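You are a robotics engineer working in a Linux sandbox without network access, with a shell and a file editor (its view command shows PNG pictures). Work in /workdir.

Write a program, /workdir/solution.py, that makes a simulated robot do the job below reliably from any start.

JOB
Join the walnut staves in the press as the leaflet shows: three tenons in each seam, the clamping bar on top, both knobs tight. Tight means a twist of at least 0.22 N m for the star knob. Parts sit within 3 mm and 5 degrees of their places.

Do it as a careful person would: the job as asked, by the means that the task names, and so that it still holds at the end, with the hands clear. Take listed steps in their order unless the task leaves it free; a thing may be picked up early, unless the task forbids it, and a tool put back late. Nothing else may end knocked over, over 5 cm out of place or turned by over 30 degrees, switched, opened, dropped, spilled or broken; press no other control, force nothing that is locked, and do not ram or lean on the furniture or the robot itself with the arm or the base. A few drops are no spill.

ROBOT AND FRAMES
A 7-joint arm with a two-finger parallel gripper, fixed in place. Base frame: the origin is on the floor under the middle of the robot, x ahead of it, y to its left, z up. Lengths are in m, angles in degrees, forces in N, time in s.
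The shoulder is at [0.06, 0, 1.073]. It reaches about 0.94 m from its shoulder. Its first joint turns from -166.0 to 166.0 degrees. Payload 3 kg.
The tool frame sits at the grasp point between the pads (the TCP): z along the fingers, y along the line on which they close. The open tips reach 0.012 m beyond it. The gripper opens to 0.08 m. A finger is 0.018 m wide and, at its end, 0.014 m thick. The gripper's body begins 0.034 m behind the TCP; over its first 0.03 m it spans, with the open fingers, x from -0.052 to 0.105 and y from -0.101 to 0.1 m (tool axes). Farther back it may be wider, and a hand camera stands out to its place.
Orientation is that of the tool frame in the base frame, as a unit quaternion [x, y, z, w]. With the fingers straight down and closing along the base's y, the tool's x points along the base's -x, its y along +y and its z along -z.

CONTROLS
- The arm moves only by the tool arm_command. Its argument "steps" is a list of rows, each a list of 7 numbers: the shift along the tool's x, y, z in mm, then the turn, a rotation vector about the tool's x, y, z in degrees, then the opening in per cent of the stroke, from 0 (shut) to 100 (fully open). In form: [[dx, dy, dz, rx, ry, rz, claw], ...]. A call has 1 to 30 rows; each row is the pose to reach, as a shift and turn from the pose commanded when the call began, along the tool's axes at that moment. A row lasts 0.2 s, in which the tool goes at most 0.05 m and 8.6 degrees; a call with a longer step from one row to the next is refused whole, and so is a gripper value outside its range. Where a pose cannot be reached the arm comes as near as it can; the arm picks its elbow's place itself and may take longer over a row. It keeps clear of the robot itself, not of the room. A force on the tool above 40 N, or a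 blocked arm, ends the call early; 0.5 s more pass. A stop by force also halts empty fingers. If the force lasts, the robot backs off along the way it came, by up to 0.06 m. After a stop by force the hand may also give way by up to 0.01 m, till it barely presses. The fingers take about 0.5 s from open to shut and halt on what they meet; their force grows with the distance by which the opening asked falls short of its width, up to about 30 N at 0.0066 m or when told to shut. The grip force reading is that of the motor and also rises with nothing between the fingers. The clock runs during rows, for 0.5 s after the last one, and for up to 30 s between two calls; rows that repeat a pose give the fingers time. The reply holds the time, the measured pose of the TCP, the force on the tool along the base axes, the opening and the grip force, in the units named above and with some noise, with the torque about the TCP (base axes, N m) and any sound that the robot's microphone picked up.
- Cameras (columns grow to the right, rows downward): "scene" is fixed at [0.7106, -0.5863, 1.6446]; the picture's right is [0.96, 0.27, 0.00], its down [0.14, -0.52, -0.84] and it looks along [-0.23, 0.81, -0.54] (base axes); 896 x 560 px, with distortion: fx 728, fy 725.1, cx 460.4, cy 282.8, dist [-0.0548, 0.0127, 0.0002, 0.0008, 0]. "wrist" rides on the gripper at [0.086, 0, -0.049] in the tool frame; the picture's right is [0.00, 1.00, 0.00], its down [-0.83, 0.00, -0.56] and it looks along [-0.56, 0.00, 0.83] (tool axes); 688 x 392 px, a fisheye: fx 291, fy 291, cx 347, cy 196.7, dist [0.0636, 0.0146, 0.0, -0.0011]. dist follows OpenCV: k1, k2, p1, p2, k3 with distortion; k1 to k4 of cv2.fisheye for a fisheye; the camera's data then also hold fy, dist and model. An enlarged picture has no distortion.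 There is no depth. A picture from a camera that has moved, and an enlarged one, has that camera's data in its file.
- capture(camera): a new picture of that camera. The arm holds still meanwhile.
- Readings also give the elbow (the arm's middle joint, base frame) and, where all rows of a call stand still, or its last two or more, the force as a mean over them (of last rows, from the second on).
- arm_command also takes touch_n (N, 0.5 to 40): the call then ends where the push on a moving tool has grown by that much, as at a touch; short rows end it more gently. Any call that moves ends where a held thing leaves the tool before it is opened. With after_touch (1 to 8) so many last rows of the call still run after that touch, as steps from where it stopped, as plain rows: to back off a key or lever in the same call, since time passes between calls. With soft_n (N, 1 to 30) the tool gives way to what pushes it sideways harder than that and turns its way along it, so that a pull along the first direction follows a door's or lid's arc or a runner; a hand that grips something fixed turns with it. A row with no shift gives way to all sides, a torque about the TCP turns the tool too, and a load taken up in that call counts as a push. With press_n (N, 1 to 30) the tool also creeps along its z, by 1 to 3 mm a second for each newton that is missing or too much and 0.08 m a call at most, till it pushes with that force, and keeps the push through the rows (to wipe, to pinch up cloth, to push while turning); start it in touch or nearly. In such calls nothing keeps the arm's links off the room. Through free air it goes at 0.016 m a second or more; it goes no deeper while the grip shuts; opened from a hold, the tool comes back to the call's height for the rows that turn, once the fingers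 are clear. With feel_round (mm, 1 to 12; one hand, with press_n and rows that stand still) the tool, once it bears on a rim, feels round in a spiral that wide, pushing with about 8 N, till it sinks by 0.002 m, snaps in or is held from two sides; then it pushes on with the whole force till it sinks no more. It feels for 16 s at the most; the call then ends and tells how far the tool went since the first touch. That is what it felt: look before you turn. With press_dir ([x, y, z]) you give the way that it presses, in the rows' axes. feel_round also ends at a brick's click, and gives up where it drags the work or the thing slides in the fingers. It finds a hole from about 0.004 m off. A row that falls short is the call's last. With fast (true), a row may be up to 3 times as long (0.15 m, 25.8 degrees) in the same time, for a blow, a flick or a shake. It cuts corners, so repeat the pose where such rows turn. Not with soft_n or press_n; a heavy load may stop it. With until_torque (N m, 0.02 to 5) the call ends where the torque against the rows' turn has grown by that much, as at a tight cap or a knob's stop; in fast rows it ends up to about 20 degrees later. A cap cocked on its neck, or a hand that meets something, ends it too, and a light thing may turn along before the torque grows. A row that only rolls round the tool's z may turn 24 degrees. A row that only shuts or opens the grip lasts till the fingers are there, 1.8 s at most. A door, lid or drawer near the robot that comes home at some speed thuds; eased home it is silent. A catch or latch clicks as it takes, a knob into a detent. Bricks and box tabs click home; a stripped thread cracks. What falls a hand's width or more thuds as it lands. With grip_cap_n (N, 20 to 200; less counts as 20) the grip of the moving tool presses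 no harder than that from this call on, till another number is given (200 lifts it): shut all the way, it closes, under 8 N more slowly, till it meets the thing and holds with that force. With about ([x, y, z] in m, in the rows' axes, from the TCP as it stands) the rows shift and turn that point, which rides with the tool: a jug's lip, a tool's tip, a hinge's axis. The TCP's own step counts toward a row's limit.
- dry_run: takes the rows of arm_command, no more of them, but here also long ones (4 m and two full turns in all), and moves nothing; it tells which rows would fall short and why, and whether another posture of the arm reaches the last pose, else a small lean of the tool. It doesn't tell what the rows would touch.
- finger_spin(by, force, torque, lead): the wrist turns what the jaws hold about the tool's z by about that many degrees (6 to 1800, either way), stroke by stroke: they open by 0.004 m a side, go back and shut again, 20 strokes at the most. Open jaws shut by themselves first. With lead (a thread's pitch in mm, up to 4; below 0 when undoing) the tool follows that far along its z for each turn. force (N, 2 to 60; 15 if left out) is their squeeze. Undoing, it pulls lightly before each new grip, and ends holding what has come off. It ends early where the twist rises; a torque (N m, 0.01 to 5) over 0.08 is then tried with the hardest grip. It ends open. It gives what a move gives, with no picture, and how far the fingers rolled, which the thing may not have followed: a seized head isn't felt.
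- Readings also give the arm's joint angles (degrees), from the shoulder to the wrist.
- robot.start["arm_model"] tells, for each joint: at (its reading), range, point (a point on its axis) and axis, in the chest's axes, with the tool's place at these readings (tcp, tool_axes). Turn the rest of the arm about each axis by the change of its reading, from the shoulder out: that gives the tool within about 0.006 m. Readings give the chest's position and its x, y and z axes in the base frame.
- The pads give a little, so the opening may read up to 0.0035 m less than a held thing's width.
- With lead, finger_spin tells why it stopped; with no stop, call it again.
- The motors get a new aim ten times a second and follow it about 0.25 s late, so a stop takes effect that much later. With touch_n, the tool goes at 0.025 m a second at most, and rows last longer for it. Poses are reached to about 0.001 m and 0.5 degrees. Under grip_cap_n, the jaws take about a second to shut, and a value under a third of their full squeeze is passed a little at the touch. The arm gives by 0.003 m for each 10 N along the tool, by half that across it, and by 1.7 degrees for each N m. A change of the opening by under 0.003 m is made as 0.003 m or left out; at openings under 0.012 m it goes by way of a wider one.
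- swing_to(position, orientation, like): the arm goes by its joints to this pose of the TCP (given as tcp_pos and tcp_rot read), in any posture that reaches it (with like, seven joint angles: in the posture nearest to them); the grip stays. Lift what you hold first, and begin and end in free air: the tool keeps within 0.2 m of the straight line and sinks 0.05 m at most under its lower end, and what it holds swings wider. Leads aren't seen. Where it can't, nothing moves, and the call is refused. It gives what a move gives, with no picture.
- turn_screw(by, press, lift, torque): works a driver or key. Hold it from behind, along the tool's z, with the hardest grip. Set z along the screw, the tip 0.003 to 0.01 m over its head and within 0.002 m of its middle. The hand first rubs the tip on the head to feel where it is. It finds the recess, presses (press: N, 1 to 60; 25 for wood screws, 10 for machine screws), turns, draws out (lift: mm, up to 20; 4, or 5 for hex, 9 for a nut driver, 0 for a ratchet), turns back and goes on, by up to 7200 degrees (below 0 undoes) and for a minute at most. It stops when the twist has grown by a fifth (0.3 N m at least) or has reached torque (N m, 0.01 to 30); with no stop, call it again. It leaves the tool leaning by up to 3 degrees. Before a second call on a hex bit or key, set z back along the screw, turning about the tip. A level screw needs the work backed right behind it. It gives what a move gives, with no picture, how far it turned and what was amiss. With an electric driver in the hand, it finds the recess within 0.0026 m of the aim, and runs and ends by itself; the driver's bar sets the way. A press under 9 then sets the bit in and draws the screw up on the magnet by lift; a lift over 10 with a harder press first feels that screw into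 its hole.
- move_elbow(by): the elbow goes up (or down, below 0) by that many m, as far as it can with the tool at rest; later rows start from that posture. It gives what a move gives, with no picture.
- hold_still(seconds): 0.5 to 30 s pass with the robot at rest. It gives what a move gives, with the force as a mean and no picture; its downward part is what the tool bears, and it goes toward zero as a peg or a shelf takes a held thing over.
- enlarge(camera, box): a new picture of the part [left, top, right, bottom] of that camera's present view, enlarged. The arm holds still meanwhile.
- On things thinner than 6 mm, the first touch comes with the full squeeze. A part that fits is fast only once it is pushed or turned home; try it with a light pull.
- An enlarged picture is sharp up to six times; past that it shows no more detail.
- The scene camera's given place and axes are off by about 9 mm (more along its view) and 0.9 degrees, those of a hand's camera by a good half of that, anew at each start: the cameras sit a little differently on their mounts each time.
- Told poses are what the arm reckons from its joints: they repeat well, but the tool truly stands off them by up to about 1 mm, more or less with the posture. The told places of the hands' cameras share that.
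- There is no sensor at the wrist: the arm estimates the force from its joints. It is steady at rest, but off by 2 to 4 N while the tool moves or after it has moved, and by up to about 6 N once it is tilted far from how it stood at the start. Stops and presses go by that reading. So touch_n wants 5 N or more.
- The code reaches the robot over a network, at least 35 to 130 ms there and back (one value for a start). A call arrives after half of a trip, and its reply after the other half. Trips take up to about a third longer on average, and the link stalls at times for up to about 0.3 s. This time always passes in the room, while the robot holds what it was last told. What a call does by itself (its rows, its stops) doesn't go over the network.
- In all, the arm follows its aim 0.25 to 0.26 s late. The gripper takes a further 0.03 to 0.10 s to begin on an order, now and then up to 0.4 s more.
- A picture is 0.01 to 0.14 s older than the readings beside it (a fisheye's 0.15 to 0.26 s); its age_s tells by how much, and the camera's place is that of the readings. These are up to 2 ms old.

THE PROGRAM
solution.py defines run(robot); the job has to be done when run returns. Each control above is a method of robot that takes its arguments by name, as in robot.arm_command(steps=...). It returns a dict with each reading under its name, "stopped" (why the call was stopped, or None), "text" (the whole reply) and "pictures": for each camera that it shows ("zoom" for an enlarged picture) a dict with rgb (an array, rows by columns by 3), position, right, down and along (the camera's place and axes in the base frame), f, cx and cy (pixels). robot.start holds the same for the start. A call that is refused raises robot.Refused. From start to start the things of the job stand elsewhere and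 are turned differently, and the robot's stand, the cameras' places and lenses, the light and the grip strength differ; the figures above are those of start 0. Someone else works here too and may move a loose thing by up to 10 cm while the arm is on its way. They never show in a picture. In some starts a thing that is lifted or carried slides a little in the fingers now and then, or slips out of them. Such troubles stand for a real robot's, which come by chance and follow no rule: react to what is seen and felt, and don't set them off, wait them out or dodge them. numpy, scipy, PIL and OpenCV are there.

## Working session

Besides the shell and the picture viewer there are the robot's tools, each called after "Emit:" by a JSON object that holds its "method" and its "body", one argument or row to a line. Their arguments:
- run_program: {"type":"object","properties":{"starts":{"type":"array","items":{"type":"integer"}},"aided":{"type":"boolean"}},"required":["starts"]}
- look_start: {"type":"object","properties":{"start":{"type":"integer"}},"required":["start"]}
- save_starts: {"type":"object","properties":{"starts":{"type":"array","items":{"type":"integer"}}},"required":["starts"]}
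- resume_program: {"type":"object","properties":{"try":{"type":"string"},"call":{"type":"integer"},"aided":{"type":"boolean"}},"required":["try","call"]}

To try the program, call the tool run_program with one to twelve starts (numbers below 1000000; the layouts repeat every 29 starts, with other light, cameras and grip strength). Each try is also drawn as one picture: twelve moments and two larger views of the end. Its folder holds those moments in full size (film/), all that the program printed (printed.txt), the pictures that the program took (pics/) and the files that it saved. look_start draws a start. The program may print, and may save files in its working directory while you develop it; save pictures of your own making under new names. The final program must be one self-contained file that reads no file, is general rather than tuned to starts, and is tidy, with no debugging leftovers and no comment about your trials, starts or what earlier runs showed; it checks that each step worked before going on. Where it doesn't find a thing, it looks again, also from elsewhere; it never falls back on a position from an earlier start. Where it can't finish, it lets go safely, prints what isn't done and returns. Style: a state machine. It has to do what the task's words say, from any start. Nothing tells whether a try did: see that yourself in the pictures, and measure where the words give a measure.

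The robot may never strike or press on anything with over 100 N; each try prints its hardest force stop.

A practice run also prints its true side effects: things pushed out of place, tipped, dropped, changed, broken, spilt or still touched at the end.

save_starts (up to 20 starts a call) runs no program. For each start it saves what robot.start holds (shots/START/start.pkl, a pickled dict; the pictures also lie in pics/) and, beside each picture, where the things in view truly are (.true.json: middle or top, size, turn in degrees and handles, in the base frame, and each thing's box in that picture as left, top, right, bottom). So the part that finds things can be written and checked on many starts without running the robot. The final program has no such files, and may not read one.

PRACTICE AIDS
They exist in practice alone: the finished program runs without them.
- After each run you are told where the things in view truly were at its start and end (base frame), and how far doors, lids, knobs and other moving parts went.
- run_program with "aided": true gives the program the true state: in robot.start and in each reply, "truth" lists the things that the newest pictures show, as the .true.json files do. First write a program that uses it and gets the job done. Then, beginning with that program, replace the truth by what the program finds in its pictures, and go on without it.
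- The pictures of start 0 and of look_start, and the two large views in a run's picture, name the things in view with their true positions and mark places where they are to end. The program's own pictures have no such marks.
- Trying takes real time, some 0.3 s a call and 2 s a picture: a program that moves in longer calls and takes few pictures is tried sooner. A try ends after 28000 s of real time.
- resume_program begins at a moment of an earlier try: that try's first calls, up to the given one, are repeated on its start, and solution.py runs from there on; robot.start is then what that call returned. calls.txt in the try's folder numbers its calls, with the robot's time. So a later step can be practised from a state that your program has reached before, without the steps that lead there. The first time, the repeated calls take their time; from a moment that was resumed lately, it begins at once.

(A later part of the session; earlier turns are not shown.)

Emit:
{"method": "run_program", "body": {
  "starts": [191,192,193,194,195,196,197,198,199,200,201,202]
}}

```text
start 191: the program ran to its end; ended at 1306 s after 533 calls; force stops 0; side effects: none; picture: runs/044_start191/film.png
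truly, at the start (base frame, m): outer walnut stave middle [0.236, 0.623, 0.768], turned 45.0 degrees; small loose tenon middle [0.609, 0.145, 0.772], turned -51.0 degrees; small loose tenon middle [0.646, 0.175, 0.772], turned -51.0 degrees; small loose tenon middle [0.684, 0.206, 0.772], turned -51.0 degrees; inner walnut stave middle [0.089, 0.753, 0.768], turned 28.0 degrees; small loose tenon middle [0.635, 0.113, 0.772], turned -51.0 degrees; small loose tenon middle [0.673, 0.143, 0.772], turned -51.0 degrees; small loose tenon middle [0.71, 0.173, 0.772], turned -51.0 degrees; inner walnut stave middle [0.62, 0.269, 0.768], turned 48.0 degrees; small loose tenon middle [0.662, 0.08, 0.772], turned -51.0 degrees; small loose tenon middle [0.699, 0.11, 0.772], turned -51.0 degrees; small loose tenon middle [0.736, 0.14, 0.772], turned -51.0 degrees; outer walnut stave middle [0.207, 0.695, 0.768], turned 44.0 degrees; maple clamping bar middle [0.348, 0.414, 0.751], turned -46.0 degrees; star knob middle [0.242, 0.414, 0.751], turned 110.0 degrees; star knob middle [0.515, 0.1, 0.751], turned 55.0 degrees
truly, at the end (base frame, m): outer walnut stave middle [0.462, 0.475, 0.786], turned -45.0 degrees; inner walnut stave middle [0.461, 0.475, 0.842], turned -45.0 degrees; inner walnut stave middle [0.461, 0.476, 0.898], turned 135.0 degrees; outer walnut stave middle [0.461, 0.476, 0.954], turned -45.0 degrees; maple clamping bar middle [0.461, 0.475, 0.993], turned -45.0 degrees; star knob middle [0.584, 0.352, 1.015], turned 112.0 degrees; star knob middle [0.338, 0.598, 1.015], turned 44.0 degrees
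The panel is joined and both knobs are tight.

start 192: the program ran to its end; ended at 2676 s after 1238 calls; force stops 1, the hardest at 40 N; side effects: none; picture: runs/044_start192/film.png
truly, at the start (base frame, m): outer walnut stave middle [0.469, 0.316, 0.768], turned -174.0 degrees; small loose tenon middle [0.454, -0.292, 0.772], turned -107.0 degrees; small loose tenon middle [0.5, -0.305, 0.772], turned -107.0 degrees; small loose tenon middle [0.546, -0.319, 0.772], turned -107.0 degrees; inner walnut stave middle [0.5, 0.49, 0.768], turned 156.0 degrees; small loose tenon middle [0.441, -0.332, 0.772], turned -107.0 degrees; small loose tenon middle [0.487, -0.346, 0.772], turned -107.0 degrees; small loose tenon middle [0.533, -0.36, 0.772], turned -107.0 degrees; inner walnut stave middle [0.538, -0.19, 0.768], turned -6.0 degrees; small loose tenon middle [0.429, -0.372, 0.772], turned -107.0 degrees; small loose tenon middle [0.475, -0.386, 0.772], turned -107.0 degrees; small loose tenon middle [0.521, -0.4, 0.772], turned -107.0 degrees; outer walnut stave middle [0.507, 0.388, 0.768], turned 0.0 degrees; maple clamping bar middle [0.464, 0.075, 0.751], turned -88.0 degrees; star knob middle [0.396, 0.246, 0.751], turned -51.0 degrees; star knob middle [0.373, 0.104, 0.751], turned -113.0 degrees
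truly, at the end (base frame, m): outer walnut stave middle [0.562, 0.059, 0.786], turned 90.0 degrees; inner walnut stave middle [0.563, 0.058, 0.898], turned 90.0 degrees; inner walnut stave middle [0.563, 0.058, 0.842], turned -90.0 degrees; outer walnut stave middle [0.563, 0.06, 0.954], turned -90.0 degrees; maple clamping bar middle [0.562, 0.061, 0.993], turned -90.0 degrees; star knob middle [0.562, 0.234, 1.015], turned -8.0 degrees; star knob middle [0.562, -0.114, 1.015], turned -112.0 degrees
Trouble in state carry: the arm was stopped: stopped in row 24: the held thing left the tool; the commanded pose is now the measured one
Trouble in state grasp: the fingers missed the tenon
Trouble in state carry: the arm was stopped: stopped in row 15: the held thing left the tool; the commanded pose is now the measured one
Trouble in state set_down: the place for the tenon is not free
Trouble in state carry: there is no place for the tenon
Trouble in state grasp: the fingers missed the tenon
Trouble in state carry: the arm was stopped: stopped in row 18: the held thing left the tool; the commanded pose is now the measured one
Trouble in state carry: the tenon has left the fingers
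Trouble in state carry: the arm was stopped: stopped in row 3: the held thing left the tool; the commanded pose is now the measured one
Trouble in state carry: the arm was stopped: stopped in row 22: the held thing left the tool; the commanded pose is now the measured one
The panel is joined and both knobs are tight.

start 193: the program ran to its end; ended at 1399 s after 558 calls; force stops 0; side effects: none; picture: runs/044_start193/film.png
truly, at the start (base frame, m): outer walnut stave middle [0.591, 0.302, 0.768], turned -8.0 degrees; small loose tenon middle [0.6, -0.254, 0.772], turned -124.0 degrees; small loose tenon middle [0.64, -0.281, 0.772], turned -124.0 degrees; small loose tenon middle [0.68, -0.308, 0.772], turned -124.0 degrees; inner walnut stave middle [0.583, 0.551, 0.768], turned -14.0 degrees; small loose tenon middle [0.577, -0.289, 0.772], turned -124.0 degrees; small loose tenon middle [0.616, -0.316, 0.772], turned -124.0 degrees; small loose tenon middle [0.656, -0.343, 0.772], turned -124.0 degrees; inner walnut stave middle [0.575, -0.181, 0.768], turned -4.0 degrees; small loose tenon middle [0.553, -0.323, 0.772], turned -124.0 degrees; small loose tenon middle [0.593, -0.35, 0.772], turned -124.0 degrees; small loose tenon middle [0.632, -0.377, 0.772], turned -124.0 degrees; outer walnut stave middle [0.575, 0.409, 0.768], turned 3.0 degrees; maple clamping bar middle [0.682, 0.059, 0.751], turned -91.0 degrees; star knob middle [0.508, -0.033, 0.751], turned 127.0 degrees; star knob middle [0.493, 0.053, 0.751], turned 80.0 degrees
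truly, at the end (base frame, m): outer walnut stave middle [0.612, 0.059, 0.786], turned -90.0 degrees; inner walnut stave middle [0.613, 0.059, 0.898], turned -90.0 degrees; inner walnut stave middle [0.613, 0.059, 0.842], turned -90.0 degrees; outer walnut stave middle [0.613, 0.059, 0.954], turned -90.0 degrees; maple clamping bar middle [0.613, 0.061, 0.993], turned 90.0 degrees; star knob middle [0.612, 0.234, 1.015], turned -132.0 degrees; star knob middle [0.612, -0.114, 1.015], turned 5.0 degrees
The panel is joined and both knobs are tight.

start 194: the program ran to its end; ended at 1337 s after 527 calls; force stops 0; side effects: none; picture: runs/044_start194/film.png
truly, at the start (base frame, m): outer walnut stave middle [0.157, 0.68, 0.768], turned 50.0 degrees; small loose tenon middle [0.609, 0.266, 0.772], turned -67.0 degrees; small loose tenon middle [0.653, 0.285, 0.772], turned -67.0 degrees; small loose tenon middle [0.698, 0.303, 0.772], turned -67.0 degrees; inner walnut stave middle [0.005, 0.796, 0.768], turned 40.0 degrees; small loose tenon middle [0.625, 0.228, 0.772], turned -67.0 degrees; small loose tenon middle [0.67, 0.246, 0.772], turned -67.0 degrees; small loose tenon middle [0.714, 0.265, 0.772], turned -67.0 degrees; inner walnut stave middle [0.496, 0.274, 0.768], turned -138.0 degrees; small loose tenon middle [0.642, 0.189, 0.772], turned -67.0 degrees; small loose tenon middle [0.686, 0.207, 0.772], turned -67.0 degrees; small loose tenon middle [0.73, 0.226, 0.772], turned -67.0 degrees; outer walnut stave middle [0.061, 0.698, 0.768], turned 51.0 degrees; maple clamping bar middle [0.288, 0.447, 0.751], turned -48.0 degrees; star knob middle [0.124, 0.433, 0.751], turned 161.0 degrees; star knob middle [0.25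, 0.33, 0.751], turned 104.0 degrees
truly, at the end (base frame, m): outer walnut stave middle [0.354, 0.511, 0.786], turned -45.0 degrees; inner walnut stave middle [0.356, 0.51, 0.898], turned -45.0 degrees; inner walnut stave middle [0.355, 0.511, 0.842], turned 135.0 degrees; outer walnut stave middle [0.355, 0.512, 0.954], turned -45.0 degrees; maple clamping bar middle [0.355, 0.511, 0.993], turned -45.0 degrees; star knob middle [0.478, 0.388, 1.015], turned 143.0 degrees
The panel is joined and both knobs are tight.

start 195: the program ran to its end; ended at 1395 s after 599 calls; force stops 0; side effects: none; picture: runs/044_start195/film.png
truly, at the start (base frame, m): outer walnut stave middle [0.555, 0.265, 0.768], turned 170.0 degrees; small loose tenon middle [0.61, -0.297, 0.772], turned -103.0 degrees; small loose tenon middle [0.657, -0.308, 0.772], turned -103.0 degrees; small loose tenon middle [0.703, -0.319, 0.772], turned -103.0 degrees; inner walnut stave middle [0.591, 0.507, 0.768], turned -164.0 degrees; small loose tenon middle [0.6, -0.338, 0.772], turned -103.0 degrees; small loose tenon middle [0.647, -0.349, 0.772], turned -103.0 degrees; small loose tenon middle [0.694, -0.36, 0.772], turned -103.0 degrees; inner walnut stave middle [0.583, -0.231, 0.768], turned -1.0 degrees; small loose tenon middle [0.59, -0.378, 0.772], turned -103.0 degrees; small loose tenon middle [0.637, -0.39, 0.772], turned -103.0 degrees; small loose tenon middle [0.684, -0.401, 0.772], turned -103.0 degrees; outer walnut stave middle [0.549, 0.367, 0.768], turned -3.0 degrees; maple clamping bar middle [0.511, -0.004, 0.751], turned -86.0 degrees; star knob middle [0.435, 0.053, 0.751], turned 138.0 degrees; star knob middle [0.44, -0.143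, 0.751], turned 73.0 degrees
truly, at the end (base frame, m): outer walnut stave middle [0.612, 0.01, 0.786], turned 90.0 degrees; inner walnut stave middle [0.613, 0.009, 0.898], turned 90.0 degrees; inner walnut stave middle [0.613, 0.008, 0.842], turned 90.0 degrees; outer walnut stave middle [0.613, 0.009, 0.954], turned -90.0 degrees; maple clamping bar middle [0.612, 0.011, 0.993], turned -90.0 degrees; star knob middle [0.612, -0.164, 1.015], turned 128.0 degrees; star knob middle [0.612, 0.184, 1.015], turned 112.0 degrees
The panel is joined and both knobs are tight.

start 196: the program ran to its end; ended at 1360 s after 510 calls; force stops 0; side effects: none; picture: runs/044_start196/film.png
truly, at the start (base frame, m): outer walnut stave middle [0.72, -0.121, 0.768], turned -42.0 degrees; small loose tenon middle [0.334, -0.614, 0.772], turned -128.0 degrees; small loose tenon middle [0.373, -0.644, 0.772], turned -128.0 degrees; small loose tenon middle [0.411, -0.673, 0.772], turned -128.0 degrees; inner walnut stave middle [0.871, 0.03, 0.768], turned 132.0 degrees; small loose tenon middle [0.309, -0.648, 0.772], turned -128.0 degrees; small loose tenon middle [0.347, -0.677, 0.772], turned -128.0 degrees; small loose tenon middle [0.385, -0.706, 0.772], turned -128.0 degrees; inner walnut stave middle [0.601, -0.48, 0.768], turned 47.0 degrees; small loose tenon middle [0.283, -0.681, 0.772], turned -128.0 degrees; small loose tenon middle [0.321, -0.71, 0.772], turned -128.0 degrees; small loose tenon middle [0.359, -0.739, 0.772], turned -128.0 degrees; outer walnut stave middle [0.815, -0.068, 0.768], turned -64.0 degrees; maple clamping bar middle [0.522, -0.265, 0.751], turned -137.0 degrees; star knob middle [0.357, -0.333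, 0.751], turned 20.0 degrees; star knob middle [0.294, -0.398, 0.751], turned 164.0 degrees
truly, at the end (base frame, m): outer walnut stave middle [0.581, -0.355, 0.786], turned -135.0 degrees; inner walnut stave middle [0.582, -0.356, 0.898], turned 45.0 degrees; inner walnut stave middle [0.582, -0.355, 0.842], turned 45.0 degrees; outer walnut stave middle [0.582, -0.355, 0.954], turned -135.0 degrees; maple clamping bar middle [0.582, -0.355, 0.993], turned 45.0 degrees; star knob middle [0.458, -0.478, 1.015], turned -17.0 degrees; star knob middle [0.704, -0.232, 1.015], turned -112.0 degrees
The panel is joined and both knobs are tight.

start 197: the program ran to its end; ended at 1467 s after 608 calls; force stops 0; side effects: none; picture: runs/044_start197/film.png
truly, at the start (base frame, m): outer walnut stave middle [0.229, 0.719, 0.768], turned 44.0 degrees; small loose tenon middle [0.697, 0.244, 0.772], turned -35.0 degrees; small loose tenon middle [0.724, 0.283, 0.772], turned -35.0 degrees; small loose tenon middle [0.751, 0.322, 0.772], turned -35.0 degrees; inner walnut stave middle [0.094, 0.833, 0.768], turned -172.0 degrees; small loose tenon middle [0.731, 0.22, 0.772], turned -35.0 degrees; small loose tenon middle [0.759, 0.259, 0.772], turned -35.0 degrees; small loose tenon middle [0.786, 0.298, 0.772], turned -35.0 degrees; inner walnut stave middle [0.682, 0.369, 0.768], turned -131.0 degrees; small loose tenon middle [0.766, 0.196, 0.772], turned -35.0 degrees; small loose tenon middle [0.793, 0.235, 0.772], turned -35.0 degrees; small loose tenon middle [0.82, 0.274, 0.772], turned -35.0 degrees; outer walnut stave middle [0.189, 0.74, 0.768], turned 46.0 degrees; maple clamping bar middle [0.385, 0.462, 0.751], turned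 137.0 degrees; star knob middle [0.486, 0.688, 0.751], turned 64.0 degrees; star knob middle [0.55, 0.198, 0.751], turned 75.0 degrees
truly, at the end (base frame, m): outer walnut stave middle [0.461, 0.546, 0.786], turned -45.0 degrees; inner walnut stave middle [0.462, 0.546, 0.898], turned 135.0 degrees; inner walnut stave middle [0.461, 0.547, 0.842], turned 135.0 degrees; outer walnut stave middle [0.461, 0.546, 0.954], turned -45.0 degrees; maple clamping bar middle [0.461, 0.545, 0.993], turned 135.0 degrees; star knob middle [0.338, 0.669, 1.015], turned -80.0 degrees; star knob middle [0.584, 0.423, 1.015], turned 55.0 degrees
Trouble in state carry: the arm was stopped: stopped in row 7: the held thing left the tool; the commanded pose is now the measured one
The panel is joined and both knobs are tight.

start 198: the program ran to its end; ended at 1266 s after 517 calls; force stops 0; side effects: none; picture: runs/044_start198/film.png
truly, at the start (base frame, m): outer walnut stave middle [0.385, 0.603, 0.768], turned -36.0 degrees; small loose tenon middle [0.485, 0.212, 0.772], turned -44.0 degrees; small loose tenon middle [0.518, 0.246, 0.772], turned -44.0 degrees; small loose tenon middle [0.552, 0.28, 0.772], turned -44.0 degrees; inner walnut stave middle [-0.008, 0.805, 0.768], turned -145.0 degrees; small loose tenon middle [0.515, 0.182, 0.772], turned -44.0 degrees; small loose tenon middle [0.548, 0.217, 0.772], turned -44.0 degrees; small loose tenon middle [0.582, 0.251, 0.772], turned -44.0 degrees; inner walnut stave middle [0.565, 0.375, 0.768], turned 47.0 degrees; small loose tenon middle [0.545, 0.153, 0.772], turned -44.0 degrees; small loose tenon middle [0.578, 0.187, 0.772], turned -44.0 degrees; small loose tenon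 middle [0.612, 0.222, 0.772], turned -44.0 degrees; outer walnut stave middle [0.109, 0.762, 0.768], turned 54.0 degrees; maple clamping bar middle [0.28, 0.42, 0.751], turned -43.0 degrees; star knob middle [0.066, 0.547, 0.751], turned -179.0 degrees; star knob middle [0.699, 0.38, 0.751], turned 125.0 degrees
truly, at the end (base frame, m): outer walnut stave middle [0.355, 0.511, 0.786], turned -45.0 degrees; inner walnut stave middle [0.355, 0.512, 0.898], turned 135.0 degrees; inner walnut stave middle [0.354, 0.512, 0.842], turned -45.0 degrees; outer walnut stave middle [0.355, 0.511, 0.954], turned -45.0 degrees; maple clamping bar middle [0.355, 0.51, 0.993], turned -45.0 degrees; star knob middle [0.232, 0.634, 1.015], turned -108.0 degrees; star knob middle [0.478, 0.387, 1.015], turned 83.0 degrees
The panel is joined and both knobs are tight.

start 199: the program ran to its end; ended at 1355 s after 564 calls; force stops 0; side effects: none; picture: runs/044_start199/film.png
truly, at the start (base frame, m): outer walnut stave middle [0.158, 0.604, 0.768], turned 44.0 degrees; small loose tenon middle [0.531, 0.147, 0.772], turned -60.0 degrees; small loose tenon middle [0.572, 0.172, 0.772], turned -60.0 degrees; small loose tenon middle [0.614, 0.196, 0.772], turned -60.0 degrees; inner walnut stave middle [0.033, 0.814, 0.768], turned -164.0 degrees; small loose tenon middle [0.552, 0.111, 0.772], turned -60.0 degrees; small loose tenon middle [0.593, 0.135, 0.772], turned -60.0 degrees; small loose tenon middle [0.635, 0.16, 0.772], turned -60.0 degrees; inner walnut stave middle [0.594, 0.438, 0.768], turned 102.0 degrees; small loose tenon middle [0.573, 0.075, 0.772], turned -60.0 degrees; small loose tenon middle [0.615, 0.099, 0.772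], turned -60.0 degrees; small loose tenon middle [0.656, 0.124, 0.772], turned -60.0 degrees; outer walnut stave middle [0.123, 0.66, 0.768], turned 36.0 degrees; maple clamping bar middle [0.326, 0.39, 0.751], turned -45.0 degrees; star knob middle [0.202, 0.417, 0.751], turned -10.0 degrees; star knob middle [0.34, 0.26, 0.751], turned 92.0 degrees
truly, at the end (base frame, m): outer walnut stave middle [0.391, 0.475, 0.786], turned -45.0 degrees; inner walnut stave middle [0.391, 0.475, 0.898], turned 135.0 degrees; inner walnut stave middle [0.391, 0.475, 0.842], turned 135.0 degrees; outer walnut stave middle [0.391, 0.476, 0.954], turned -45.0 degrees; maple clamping bar middle [0.39, 0.475, 0.993], turned -45.0 degrees; star knob middle [0.513, 0.352, 1.015], turned -67.0 degrees; star knob middle [0.267, 0.598, 1.015], turned 120.0 degrees
Trouble in state carry: the arm was stopped: stopped in row 5: the held thing left the tool; the commanded pose is now the measured one
The panel is joined and both knobs are tight.

start 200: the program ran to its end; ended at 1399 s after 561 calls; force stops 0; side effects: none; picture: runs/044_start200/film.png
truly, at the start (base frame, m): outer walnut stave middle [0.173, 0.631, 0.768], turned 52.0 degrees; small loose tenon middle [0.571, 0.125, 0.772], turned -39.0 degrees; small loose tenon middle [0.601, 0.162, 0.772], turned -39.0 degrees; small loose tenon middle [0.631, 0.2, 0.772], turned -39.0 degrees; inner walnut stave middle [0.01, 0.748, 0.768], turned 17.0 degrees; small loose tenon middle [0.604, 0.099, 0.772], turned -39.0 degrees; small loose tenon middle [0.634, 0.136, 0.772], turned -39.0 degrees; small loose tenon middle [0.664, 0.173, 0.772], turned -39.0 degrees; inner walnut stave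 middle [0.592, 0.409, 0.768], turned -46.0 degrees; small loose tenon middle [0.636, 0.072, 0.772], turned -39.0 degrees; small loose tenon middle [0.666, 0.11, 0.772], turned -39.0 degrees; small loose tenon middle [0.697, 0.147, 0.772], turned -39.0 degrees; outer walnut stave middle [0.118, 0.67, 0.768], turned 45.0 degrees; maple clamping bar middle [0.351, 0.348, 0.751], turned -42.0 degrees; star knob middle [0.167, 0.409, 0.751], turned 43.0 degrees; star knob middle [0.453, 0.124, 0.751], turned -96.0 degrees
truly, at the end (base frame, m): outer walnut stave middle [0.391, 0.475, 0.786], turned -45.0 degrees; inner walnut stave middle [0.392, 0.474, 0.842], turned -45.0 degrees; inner walnut stave middle [0.391, 0.475, 0.898], turned -45.0 degrees; outer walnut stave middle [0.391, 0.475, 0.954], turned -45.0 degrees; maple clamping bar middle [0.39, 0.476, 0.993], turned -45.0 degrees; star knob middle [0.513, 0.352, 1.015], turned 41.0 degrees; star knob middle [0.267, 0.598, 1.015], turned -15.0 degrees
The panel is joined and both knobs are tight.

start 201: the program ran to its end; ended at 1489 s after 616 calls; force stops 0; side effects: none; picture: runs/044_start201/film.png
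truly, at the start (base frame, m): outer walnut stave middle [0.226, 0.653, 0.768], turned 50.0 degrees; small loose tenon middle [0.539, 0.163, 0.772], turned -69.0 degrees; small loose tenon middle [0.584, 0.181, 0.772], turned -69.0 degrees; small loose tenon middle [0.629, 0.198, 0.772], turned -69.0 degrees; inner walnut stave middle [0.043, 0.847, 0.768], turned 20.0 degrees; small loose tenon middle [0.554, 0.124, 0.772], turned -69.0 degrees; small loose tenon middle [0.599, 0.141, 0.772], turned -69.0 degrees; small loose tenon middle [0.644, 0.159, 0.772], turned -69.0 degrees; inner walnut stave middle [0.459, 0.611, 0.768], turned 144.0 degrees; small loose tenon middle [0.57, 0.085, 0.772], turned -69.0 degrees; small loose tenon middle [0.614, 0.102, 0.772], turned -69.0 degrees; small loose tenon middle [0.659, 0.119, 0.772], turned -69.0 degrees; outer walnut stave middle [0.147, 0.678, 0.768], turned 40.0 degrees; maple clamping bar middle [0.4, 0.41, 0.751], turned -46.0 degrees; star knob middle [0.349, 0.35, 0.751], turned -124.0 degrees; star knob middle [0.258, 0.403, 0.751], turned 131.0 degrees
truly, at the end (base frame, m): outer walnut stave middle [0.426, 0.51, 0.786], turned -45.0 degrees; inner walnut stave middle [0.425, 0.512, 0.898], turned -45.0 degrees; inner walnut stave middle [0.426, 0.511, 0.842], turned 135.0 degrees; outer walnut stave middle [0.426, 0.511, 0.954], turned -45.0 degrees; maple clamping bar middle [0.425, 0.511, 0.993], turned 135.0 degrees; star knob middle [0.303, 0.634, 1.015], turned -86.0 degrees; star knob middle [0.549, 0.387, 1.015], turned 118.0 degrees
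Trouble in state calibrate: the arm was stopped: out of reach, approached as far as the arm can
The panel is joined and both knobs are tight.

start 202: the program ran to its end; ended at 1698 s after 713 calls; force stops 0; side effects: none; picture: runs/044_start202/film.png
truly, at the start (base frame, m): outer walnut stave middle [0.238, 0.681, 0.768], turned 41.0 degrees; small loose tenon middle [0.562, 0.226, 0.772], turned -59.0 degrees; small loose tenon middle [0.603, 0.251, 0.772], turned -59.0 degrees; small loose tenon middle [0.644, 0.275, 0.772], turned -59.0 degrees; inner walnut stave middle [0.07, 0.801, 0.768], turned -168.0 degrees; small loose tenon middle [0.584, 0.19, 0.772], turned -59.0 degrees; small loose tenon middle [0.625, 0.215, 0.772], turned -59.0 degrees; small loose tenon middle [0.666, 0.239, 0.772], turned -59.0 degrees; inner walnut stave middle [0.847, 0.424, 0.768], turned -29.0 degrees; small loose tenon middle [0.605, 0.154, 0.772], turned -59.0 degrees; small loose tenon middle [0.646, 0.179, 0.772], turned -59.0 degrees; small loose tenon middle [0.688, 0.203, 0.772], turned -59.0 degrees; outer walnut stave middle [0.199, 0.74, 0.768], turned 49.0 degrees; maple clamping bar middle [0.406, 0.448, 0.751], turned -42.0 degrees; star knob middle [0.529, 0.68, 0.751], turned 169.0 degrees; star knob middle [0.345, 0.376, 0.751], turned 27.0 degrees
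truly, at the end (base frame, m): outer walnut stave middle [0.462, 0.546, 0.786], turned -45.0 degrees; inner walnut stave middle [0.461, 0.547, 0.842], turned 135.0 degrees; inner walnut stave middle [0.462, 0.547, 0.898], turned -45.0 degrees; outer walnut stave middle [0.462, 0.547, 0.954], turned -45.0 degrees; maple clamping bar middle [0.461, 0.547, 0.993], turned -45.0 degrees; star knob middle [0.338, 0.669, 1.015], turned -121.0 degrees; star knob middle [0.584, 0.423, 1.015], turned -14.0 degrees
Trouble in state carry: the arm was stopped: stopped in row 18: the held thing left the tool; the commanded pose is now the measured one
Trouble in state carry: the arm was stopped: stopped in row 3: the held thing left the tool; the commanded pose is now the measured one
The panel is joined and both knobs are tight.
```

View /workdir/runs/044_start194/film.png

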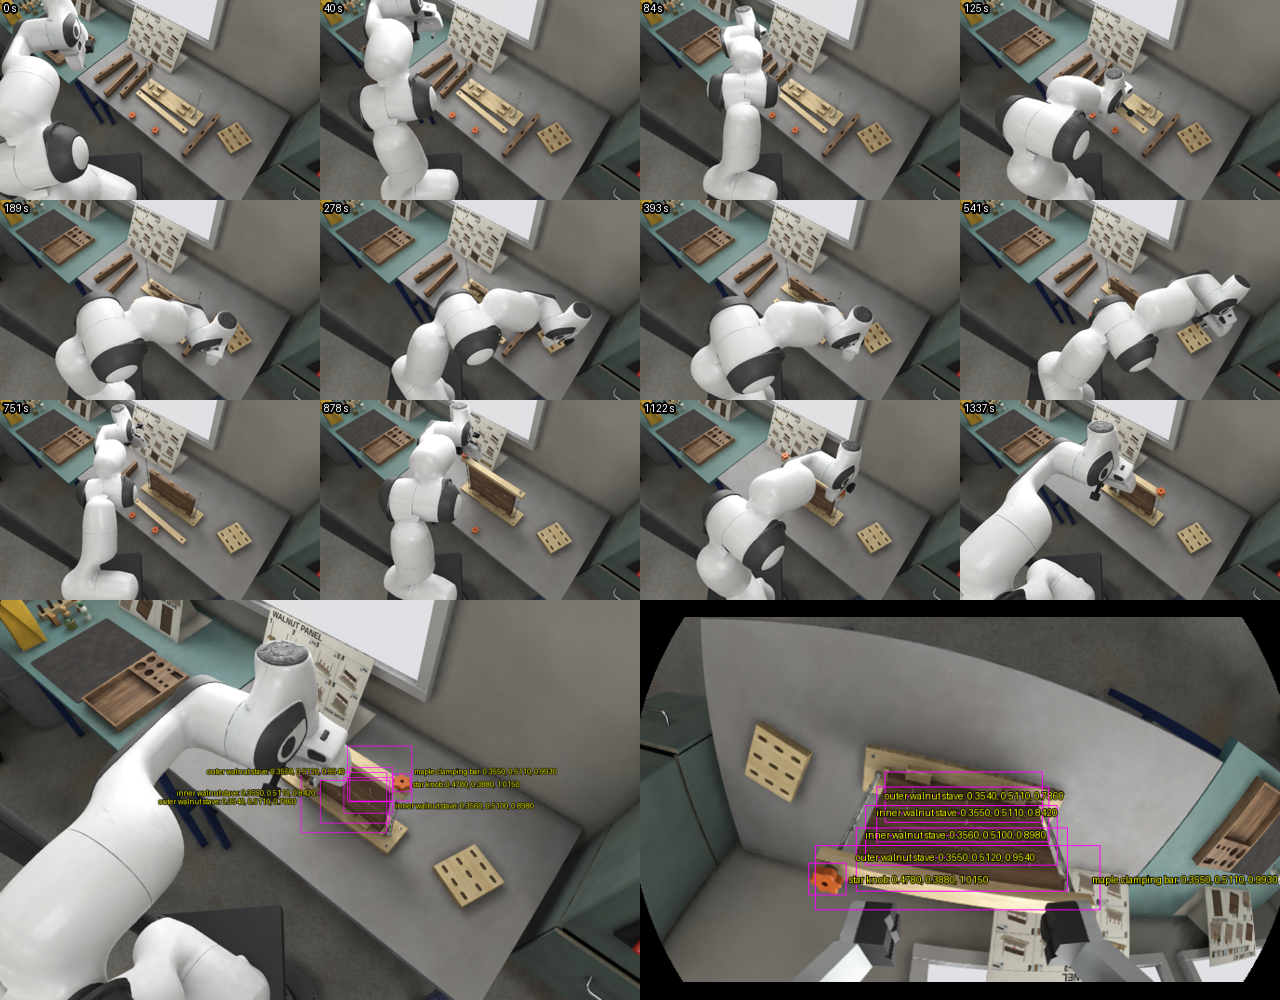

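View /workdir/runs/044_start192/film.png

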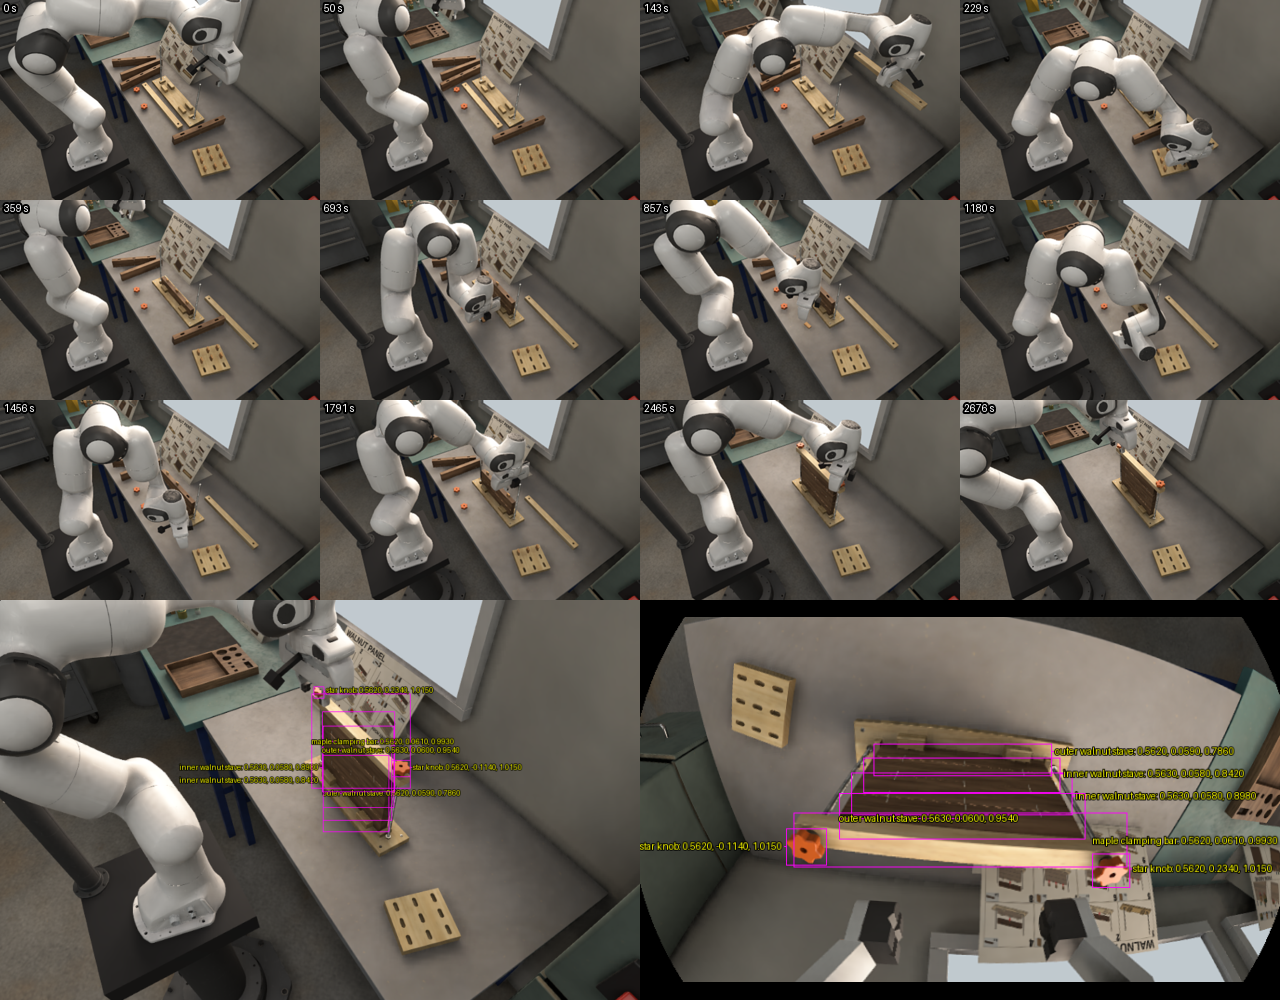

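```bash
cd /workdir && cp solution.py dev/solution_044.py && ls runs/044_start192 && grep -n -i "stopped\|force" runs/044_start192/calls.txt | head -30; head -5 runs/044_start192/calls.txt
```

```text
1 2.4 s arm_command
2 3.8 s swing_to
3 5.1 s swing_to
4 5.2 s enlarge
5 9.2 s arm_commandcp: error copying 'solution.py' to 'dev/solution_044.py': No space left on device
```

```bash
cd /workdir && df -h . /tmp && du -sh runs dev shots start0 2>/dev/null; du -sh runs/* | sort -h | tail -8; ls -la solution.py dev/solution_044.py dev/sol.py; cmp solution.py dev/sol.py && echo same
```

```text
Filesystem      Size  Used Avail Use% Mounted on
/dev/vda        252G   82G   32K 100% /
/dev/vda        252G   82G   32K 100% /
79G	runs
4.9M	dev
132M	shots
1.2M	start0
3.2G	runs/022_start33
4.0G	runs/022_start30
4.7G	runs/022_start35
5.3G	runs/029_start7
5.5G	runs/029_start10
5.6G	runs/030_start12
6.2G	runs/027_start102
7.4G	runs/029_start6
-rw-r--r-- 1 agent agent 142358 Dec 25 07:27 dev/sol.py
-rw-r--r-- 1 agent agent      0 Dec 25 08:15 dev/solution_044.py
-rw-r--r-- 1 agent agent 142358 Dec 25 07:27 solution.py
same
```

```bash
cd /workdir && ls runs | wc -l; ls runs/029_start6 | head; du -sh runs/029_start6/* | sort -h | tail -4; ls runs/029_start6/pics | wc -l; du -sh runs/044_* ; ls -ld runs runs/029_start6; id
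```

```text
170
calls.txt
film
film.png
log.txt
ov
pics
printed.txt
rec.pkl
snap
solution.py
3.2M	runs/029_start6/film
8.3M	runs/029_start6/ov
98M	runs/029_start6/pics
7.3G	runs/029_start6/snap
304
80M	runs/044_start191
189M	runs/044_start192
80M	runs/044_start193
71M	runs/044_start194
63M	runs/044_start195
85M	runs/044_start196
84M	runs/044_start197
59M	runs/044_start198
72M	runs/044_start199
92M	runs/044_start200
73M	runs/044_start201
105M	runs/044_start202
drwxr-xr-x 172 agent agent 4096 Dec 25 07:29 runs
drwxr-xr-x   6 agent agent 4096 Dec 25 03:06 runs/029_start6
uid=1000(agent) gid=1000(agent) groups=1000(agent)
```

```bash
cd /workdir && du -shc runs/0[0-3]*/snap 2>/dev/null | tail -1; rm -rf runs/0[0-3]*/snap; df -h . ; cp solution.py dev/solution_044.py; cmp solution.py dev/solution_044.py && echo saved; du -sh runs; cat runs/044_start192/printed.txt; wc -l runs/044_start192/calls.txt; ls runs/044_start192/pics | wc -l
```

```text
63G	total
Filesystem      Size  Used Avail Use% Mounted on
/dev/vda        252G   19G   63G  23% /
saved
16G	runs
Trouble in state carry: the arm was stopped: stopped in row 24: the held thing left the tool; the commanded pose is now the measured one
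Trouble in state grasp: the fingers missed the tenon
Trouble in state carry: the arm was stopped: stopped in row 15: the held thing left the tool; the commanded pose is now the measured one
Trouble in state set_down: the place for the tenon is not free
Trouble in state carry: there is no place for the tenon
Trouble in state grasp: the fingers missed the tenon
Trouble in state carry: the arm was stopped: stopped in row 18: the held thing left the tool; the commanded pose is now the measured one
Trouble in state carry: the tenon has left the fingers
Trouble in state carry: the arm was stopped: stopped in row 3: the held thing left the tool; the commanded pose is now the measured one
Trouble in state carry: the arm was stopped: stopped in row 22: the held thing left the tool; the commanded pose is now the measured one
The panel is joined and both knobs are tight.
1238 runs/044_start192/calls.txt
572
```

```bash
cd /workdir && wc -l src/*.py && cat src/80_job.py | sed -n 1,420p
```

```text
    19 src/00_head.py
    83 src/10_geometry.py
    99 src/20_shapes.py
   134 src/25_parts.py
   306 src/30_vision.py
   261 src/40_arm.py
    84 src/45_room.py
    42 src/50_eyes.py
   106 src/55_find.py
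   396 src/60_bench.py
   162 src/65_grips.py
   347 src/70_plan.py
   311 src/75_look.py
   424 src/80_job.py
  2774 total
# ---------------------------------------------------------------- the job

SEAT_PUSH, DRAG_PUSH = 15.0, 6.0
ENTERED, SEATED, TRUE_ENOUGH = 4 * MM, 2.5 * MM, 1.8 * MM
SAFE_HEIGHT, MOST_SLIDE = 1.08, 12 * MM
THREAD_PITCH, KNOB_PLAY = 1.25 * MM, 1.8 * MM
SPIN_TWIST, ENOUGH_TWIST, AMPLE_TWIST = 0.3, 0.33, 0.45
MOST_MISSES, MOST_DEAD_ENDS, MOST_TROUBLES, MOST_STATES = 3, 3, 30, 500


class Job:
    """The state machine. Each state is a method that does one thing, checks it and returns the next state."""

    def __init__(self, robot):
        self.robot = robot
        self.arm = Arm(robot)
        self.eyes = Eyes(robot, self.arm)
        self.bench = self.planner = self.lookout = self.errand = self.seat_pose = None
        self.troubles = self.misses = self.dead_ends = 0
        self.tight = False

    def run(self, state):
        ways_out = {self.give_up: self.retire, self.retire: None}
        for count in itertools.count():
            spent = count > MOST_STATES or self.troubles > MOST_TROUBLES or self.dead_ends >= MOST_DEAD_ENDS
            if spent and state not in ways_out:
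                state = self.give_up
            try:
                state = state()
            except Exception as trouble:
                print(f"Trouble in state {state.__name__}: {trouble}")
                self.troubles += 1
                state = ways_out.get(state, self.recover)
            if state is None:
                return self.report()

    def go(self, goal, swivel=0.0):
        self.arm.travel(self.planner.route(self.arm, goal, swivel))

    # ------------------------------------------------------------ finding things

    def calibrate(self):
        press, view = find_press(self.arm, self.eyes)
        planner = Planner(self.arm.chain, Bench(press, self.arm.chain.shoulder))
        lookout = Lookout(self.arm, self.eyes, planner)
        lookout.calibrate(view)
        self.bench, self.planner, self.lookout = planner.bench, planner, lookout
        return self.survey

    def survey(self):
        self.lookout.survey()
        return self.choose

    def choose(self):
        self.bench.shunned.clear()
        if self.bench.knob_play() > 2 * KNOB_PLAY:
            return self.run_down
        if len(self.bench.built) == len(STEPS):
            return self.tighten
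        self.errand = self.planner.next_errand()
        if not self.errand:
            self.dead_ends += 1
            kind = STEPS[len(self.bench.built)][0]
            parts = [part for part in self.bench.loose if part.kind is kind]
            for part in parts:
                self.bench.forget(part)
            raise Trouble(f"no {kind.name} is " + ("within the hand's reach" if parts else "to be found"))
        self.dead_ends = 0
        return self.approach

    # ------------------------------------------------------------ taking a part

    def approach(self):
        part, grip = self.errand.part, self.errand.grip
        above = grip.way_up(part.pose)[-1]
        self.arm.opening = grip.opening
        plain = part.kind in PLAIN and self.errand.way == SEAT
        views = self.lookout.end_views(part, heading_of(above)) if plain else []
        self.go(above, self.errand.swivel)
        if not self.lookout.confirm(part, views):
            return self.look_again
        return self.grasp if self.planner.still_takes(self.errand) else self.choose

    def look_again(self):
        """The part is not as it was thought to be: it may lie there in some other way."""
        part = self.errand.part
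        self.bench.forget(part)
        self.troubles += 1
        return self.choose if self.lookout.look_at(part.kind, part.middle()[:3, 3]) else self.survey

    def grasp(self):
        arm, part, grip = self.arm, self.errand.part, self.errand.grip
        tool, _, over, *_ = grip.way_up(part.pose)
        self.planner.failed.append(tool)
        if (arm.feel_down(over, tool, grip.feel) if grip.feel else arm.touch(over, tool)) > 2.5 * MM:
            raise Trouble(f"something is in the way of the grip on the {part.kind.name}")
        if grip.feel:
            arm.move(raised(arm.pose, 1 * MM))
        arm.set_opening(0.0, rows=3)
        if not grip.holds(arm.width):
            arm.set_opening(grip.opening)
            self.bench.forget(part)
            raise Trouble(f"the fingers missed the {part.kind.name}")
        self.planner.failed.pop()
        self.bench.take(part, arm.pose @ inverse(grip.lean))
        self.misses = 0
        return {SLIDE: self.slide, DRAG: self.drag}.get(self.errand.way, self.lift)

    def check_grip(self):
        if not self.errand.grip.holds(self.arm.width):
            raise Trouble(f"the {self.bench.held.kind.name} has left the fingers")

    def lift(self):
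        self.arm.move(raised(self.arm.pose, 0.03), rest=2, stride=0.015)
        return self.check_load

    def check_load(self):
        self.check_grip()
        self.lookout.measure_load()
        return self.carry

    def carry(self):
        """Takes the part to its seat or its new place.

        One that is in doubt, has slid down to the fingertips or will not seat is set down, to be taken afresh.
        """
        errand, part = self.errand, self.bench.held
        slid = part.kind.is_long and (part.pose - inverse(errand.grip.hold))[2, 3] > MOST_SLIDE
        if errand.way == SEAT and (part.in_doubt or slid or self.misses >= MOST_MISSES):
            errand.way, errand.goal = CARRY, None
        self.arm.travel(self.planner.delivery(errand, self.arm))
        self.seat_pose = errand.goal
        self.check_grip()
        return self.aim if errand.way == SEAT else self.set_down

    # ------------------------------------------------------------ moving a part on the bench

    def slide(self):
        tool = self.errand.goal @ inverse(self.bench.held.pose)
        self.arm.touch(raised(self.arm.pose, SLIDE_LIFT), raised(tool, SLIDE_LIFT), tool, force=12.0)
        self.let_go(self.bench.loose)
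        return self.choose

    def drag(self):
        arm, part = self.arm, self.bench.held
        self.bench.held = None
        goal = shift(*(self.errand.goal - arm.pose @ part.pose)[:2, 3]) @ arm.pose
        arm.press(DRAG_PUSH, -UP)
        way = straight(arm.pose, at_height(goal, arm.pose[2, 3]), 0.006)
        arm.follow(way, press_n=DRAG_PUSH, press_dir=arm.own(-UP))
        arm.move(raised(arm.pose, LOOK_HEIGHT[part.kind]), stride=0.03)
        return self.survey

    def set_down(self):
        part, goal = self.bench.held, self.errand.goal
        self.lookout.measure_load()
        tool = goal @ inverse(part.pose)
        if self.arm.feel_down(raised(tool, 0.03), tool, 4 * MM) > 4 * MM and not part.in_doubt:
            self.bench.shunned.append(Body(part.shape, goal))
            raise Trouble(f"the place for the {part.kind.name} is not free")
        self.let_go(self.bench.loose)
        return self.check_stance if part.in_doubt or self.errand.way == TURN or lean_of(goal) > 5 else self.choose

    def check_stance(self):
        """A tenon, or a long part on its end, is measured for the next grip. Any other turned part is found afresh."""
        part = self.errand.part
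        if part.kind is TENON or part.kind.is_long and abs(part.pose[2, 0]) > 0.9:
            part.sightings = self.lookout.close_views(part.kind, part.middle()[:3, 3])
            if part.sightings and self.lookout.confirm(part, []):
                return self.choose
        self.bench.forget(part)
        return self.survey

    def let_go(self, among):
        """Opens the fingers and draws the hand up to where it sees the part."""
        arm, part = self.arm, self.bench.held
        self.bench.put(arm.pose, among)
        arm.set_opening(arm.width + 0.014, rows=3)
        arm.move(raised(arm.pose, clear_height(part.kind, part.pose)), rest=3, stride=0.03)

    # ------------------------------------------------------------ seating a part

    def aim(self):
        """Measures the part in the hand, and its seat if the same picture shows that."""
        arm, bench, part = self.arm, self.bench, self.bench.held
        seat = bench.local(self.errand.goal)
        support, place = (bench.press, np.eye(4)) if part.kind in (BAR, KNOB) else bench.support()
        if part.kind is TENON:
            view = self.lookout.measure_load(box_points(self.errand.goal @ shift(z=-TENON_OUT), (0.05, 0.02, 0.005)))
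            support = Body(support.shape, support.pose.copy())
            refine({support: (support.pose.copy(), (1 * MM, 1 * MM, 0.5 * MM, 0.1, 0.1, 0.2))}, [view],
                   bench.in_view(bench.support()[0]))
        elif part.kind is KNOB:
            views, tool, rod_tip = [], arm.pose, box_points(self.errand.goal @ shift(z=-0.025), (0.012, 0.012, 0.015))
            for roll in (90, 0):
                arm.roll(twist_of(inverse(arm.pose) @ tool @ turn(z=roll))[5], rest=3)
                views.append(self.lookout.measure_load(rod_tip))
            support = Body(support.shape, support.pose.copy())
            refine({support: (support.pose.copy(), (2 * MM, 2 * MM, 1 * MM, 0.01, 0.01, 0.01))}, views, [part])
        else:
            self.lookout.measure_load()
            seat = shift(-np.clip(bench.local(support.pose)[0, 3], -0.5 * MM, 0.5 * MM)) @ seat
        if abs(wrap(yaw_of(bench.local(support.pose)))) > 90:
            place = place @ turn(z=180)
        self.seat_pose = support.pose @ inverse(place) @ seat
        return self.carry if part.in_doubt else self.seat

    def seat(self):
        """A plain part may have slid along the fingers unseen, so it is tried a little to either side as well."""
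        arm, part = self.arm, self.bench.held
        tool, depth = self.seat_pose @ inverse(part.pose), SEAT_DEPTH[part.kind]
        room = Room(arm.chain, self.bench.obstacles(), leeway=LEEWAY)
        if not room.admits(column_over(tool, depth), arm.width, gap=-2 * MM, swivel=arm.swivel):
            self.misses += 1
            return self.carry
        arm.move(raised(tool, depth + HOVER), rest=3)
        for along in both_ways(3, 6, 9) if part.kind in PLAIN else (0,):
            self.lower(shift(*along * MM * self.seat_pose[:3, 0]) @ tool)
            if arm.pose[2, 3] < tool[2, 3] + depth - ENTERED:
                break
        if arm.pose[2, 3] > tool[2, 3] + SEATED and part.kind not in PLAIN:
            arm.press(10.0, -UP, feel_round=3)
            self.check_grip()
        if arm.pose[2, 3] > tool[2, 3] + (2 * SEATED if part.kind is TENON else SEATED):
            raise Trouble(f"the {part.kind.name} does not go down into its seat")
        if part.kind is KNOB:
            return self.start_knob
        self.let_go(self.bench.built)
        return self.check_seat

    def lower(self, tool):
        """Lowers the held part from just above its seat and presses it home."""
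        arm, kind = self.arm, self.bench.held.kind
        above = raised(tool, SEAT_DEPTH[kind] + 0.5 * HOVER)
        if arm.pose[2, 3] < above[2, 3]:
            arm.move(at_height(arm.pose, above[2, 3]), stride=0.01)
        arm.touch(above, raised(tool, -3 * MM))
        self.check_grip()
        if arm.pose[2, 3] > tool[2, 3] + SEATED / 2:
            arm.press(6.0 if kind is KNOB else SEAT_PUSH, -UP, rows=12)
            self.check_grip()

    def check_seat(self):
        """Staves with mortises are known by what is measured here, the other parts by their seats.

        Before the panel grows higher, the bench is looked over for things that have been moved.
        """
        bench, part = self.bench, self.bench.built[-1]
        if not self.lookout.measure_built(part, self.seat_pose):
            bench.built.pop()
            bench.loose += [part] if part.sightings else []
            raise Trouble(f"the {part.kind.name} does not sit in its place")
        if part.kind not in (FIRST_STAVE, INNER_STAVE):
            part.pose = self.seat_pose
        if part.kind is LAST_STAVE:
            self.lookout.measure_ends(part)
        if part.kind in STAVES and abs(bench.local(part.pose)[0, 3]) > TRUE_ENOUGH and self.misses < MOST_MISSES:
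            return self.true_up
        return self.survey if STEPS[len(bench.built)][0] in STAVES else self.choose

    def true_up(self):
        """Takes hold of a seated stave again, and shifts it along the press to its place."""
        arm, bench, stave = self.arm, self.bench, self.bench.built[-1]
        self.misses += 1
        tool = stave.pose @ self.errand.grip.hold
        back = shift(*-bench.local(stave.pose)[0, 3] * bench.press.pose[:3, 0])
        swivel = Room(arm.chain, bench.obstacles(stave), leeway=LEEWAY).swivel_for([tool], arm.width, gap=-2 * MM)
        if swivel is not None:
            self.go(raised(tool, LOOK_HEIGHT[stave.kind]), swivel)
            if arm.touch(raised(tool, 0.04), tool) < 2.5 * MM:
                opening = arm.opening
                arm.set_opening(0.0, rows=3)
                arm.touch(back @ arm.pose, force=15.0)
                arm.set_opening(opening, rows=3)
                self.seat_pose = back @ stave.pose
            arm.move(raised(arm.pose, LOOK_HEIGHT[stave.kind]), rest=3, stride=0.03)
        return self.check_seat

    # ------------------------------------------------------------ the knobs

    def start_knob(self):
        """Turns a knob on to its thread, about the rod's axis, and tries it with a light pull."""
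        arm, hold = self.arm, inverse(self.seat_pose) @ self.arm.pose
        arm.follow(paced(lambda share: self.seat_pose @ turn(z=-120 * share) @ hold, STRIDE))
        self.check_grip()
        tool = arm.pose
        if arm.touch(raised(tool, 6 * MM), force=7.0) < 4 * MM:
            raise Trouble("the knob has not taken the thread")
        arm.move(tool)
        self.let_go(self.bench.built)
        return self.run_down

    def run_down(self):
        """Spins the newest knob down till it has little play left. One that is tight alone would tilt the bar."""
        bench, knob = self.bench, self.bench.built[-1]
        self.reach_knob(knob)
        height = self.arm.pose[2, 3]
        self.spin(360 * (bench.knob_play() - KNOB_PLAY) / THREAD_PITCH)
        knob.pose = raised(knob.pose, self.arm.pose[2, 3] - height)
        self.leave_knob()
        if not self.lookout.measure_knob(knob, bench.local(knob.pose)) or bench.knob_play() > 2 * KNOB_PLAY:
            raise Trouble("the knob does not run down")
        return self.choose

    def spin(self, angle):
        """Spins the knob by an angle, in strokes clear of the wrist's stop. Tells whether it got too tight for that."""
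        arm = self.arm
        for _ in range(4):
            if angle > 30:
                arm.set_opening(KNOB_CLEAR)
                arm.roll(60 * round((SPIN_ROLL - arm.joints[6]) / 60))
                reply = self.robot.finger_spin(by=min(angle, 1080), force=20, torque=SPIN_TWIST, lead=THREAD_PITCH / MM)
                arm.note(reply)
                angle = 0 if "twist" in str(arm.stopped) else angle - reply["fingers rolled"]
        return bool(arm.stopped)

    def leave_knob(self):
        self.arm.set_opening(KNOB_CLEAR)
        self.arm.move(raised(self.arm.pose, LOOK_HEIGHT[KNOB]), rest=3, stride=0.03)

    def check_knob(self):
        bench, knob = self.bench, self.bench.built[-1]
        if not self.lookout.measure_knob(knob, STEPS[len(bench.built) - 1][1]):
            bench.built.pop()
            raise Trouble("the knob is not on its rod")
        return self.choose

    def reach_knob(self, knob):
        """Brings the open fingers round a knob on its rod, square to two pairs of its lobes."""
        self.arm.opening = KNOB_CLEAR
        tool, swivel = self.planner.spin_grip(knob)
        self.go(raised(tool, LOOK_HEIGHT[KNOB]), swivel)
        if not self.lookout.measure_knob(knob, self.bench.local(knob.pose)):
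            if self.bench.knob_play() > 2 * KNOB_PLAY:
                self.bench.built.pop()
            raise Trouble("the knob cannot be made out on its rod")
        tool, swivel = self.planner.spin_grip(knob)
        if self.arm.touch(raised(tool, 0.03), tool) > 2.5 * MM:
            raise Trouble("something is in the way of the knob")

    def tighten(self):
        """Spins both knobs on, till their twist rises."""
        for knob in self.bench.built[:BAR_STEP:-1]:
            self.reach_knob(knob)
            rose = self.spin(3240)
            self.leave_knob()
            if not rose:
                raise Trouble("the knob does not get tight")
        return self.prove

    def prove(self):
        """Gives each knob a last slow bit of a turn, and reads the twist that this takes."""
        arm = self.arm
        for knob in self.bench.built[BAR_STEP + 1:]:
            self.reach_knob(knob)
            unloaded = np.mean([arm.twist_after(angle) for angle in (-2, -2, 2, 2)])
            arm.set_opening(0.0, rows=3)
            twists = []
            while len(twists) < 14 and not (len(twists) > 2 and np.median(twists[-3:]) > AMPLE_TWIST):
                twists.append(arm.twist_after(2.0) - unloaded)
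            self.leave_knob()
            if np.median(sorted(twists)[-5:]) < ENOUGH_TWIST:
                self.troubles += 1
                return self.tighten
        self.tight = True
        return self.retire

    # ------------------------------------------------------------ troubles and the end

    def recover(self):
        """Draws the hand out of whatever happened, and goes on with the part or looks at the bench anew."""
        arm, bench = self.arm, self.bench
        if not bench:
            return self.calibrate
        part = bench.held
        if part and self.errand.grip.holds(arm.width):
            self.misses += 1
            if arm.pose[2, 3] < SAFE_HEIGHT:
                arm.touch(raised(arm.pose, SEAT_DEPTH[part.kind] + 2 * HOVER), force=15.0)
            return self.check_load
        if part and self.errand.way == SEAT and self.is_in_seat(arm.pose @ part.pose):
            self.let_go(bench.built)
            part.pose = self.seat_pose = self.errand.goal
            return self.check_knob if part.kind is KNOB else self.check_seat
        bench.held = None
        arm.set_opening(max(arm.opening, arm.width + 0.01))
        if arm.pose[2, 3] < SAFE_HEIGHT:
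            arm.touch(raised(arm.pose, 0.05), force=15.0)
        arm.unwind()
        return self.survey

    def is_in_seat(self, pose):
        """Whether a part at a pose has come so far into its seat that it is guided by it."""
        offset = (pose - self.errand.goal)[:3, 3]
        return np.linalg.norm(offset[:2]) < 0.01 and offset[2] < SEAT_DEPTH[self.errand.part.kind]

    def give_up(self):
        """Sets down what the hand holds, on a free place if the hand can get to one."""
        if self.bench and self.bench.held:
            self.misses = MOST_MISSES
            try:
                self.carry()
            finally:
                self.arm.touch(at_height(self.arm.pose, TABLE), force=6.0)
                self.let_go(self.bench.loose)
        return self.retire if self.bench else None

    def retire(self):
        """Takes the hand clear of the work."""
        chain = self.arm.chain
        bearing = chain.polar(self.bench.press.pose[:3, 3])[0]
        self.go(upright(*chain.from_polar(bearing, 0.38, 1.17), bearing + 180) @ FINGERS_DOWN)
        return None

    def report(self):
        left = [kind.name for kind, _ in STEPS[len(self.bench.built) if self.bench else 0:]]
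        if left:
            print("Not fitted:", ", ".join(left))
        print("The panel is joined and both knobs are tight." if self.tight else "The knobs are not tight.")
```

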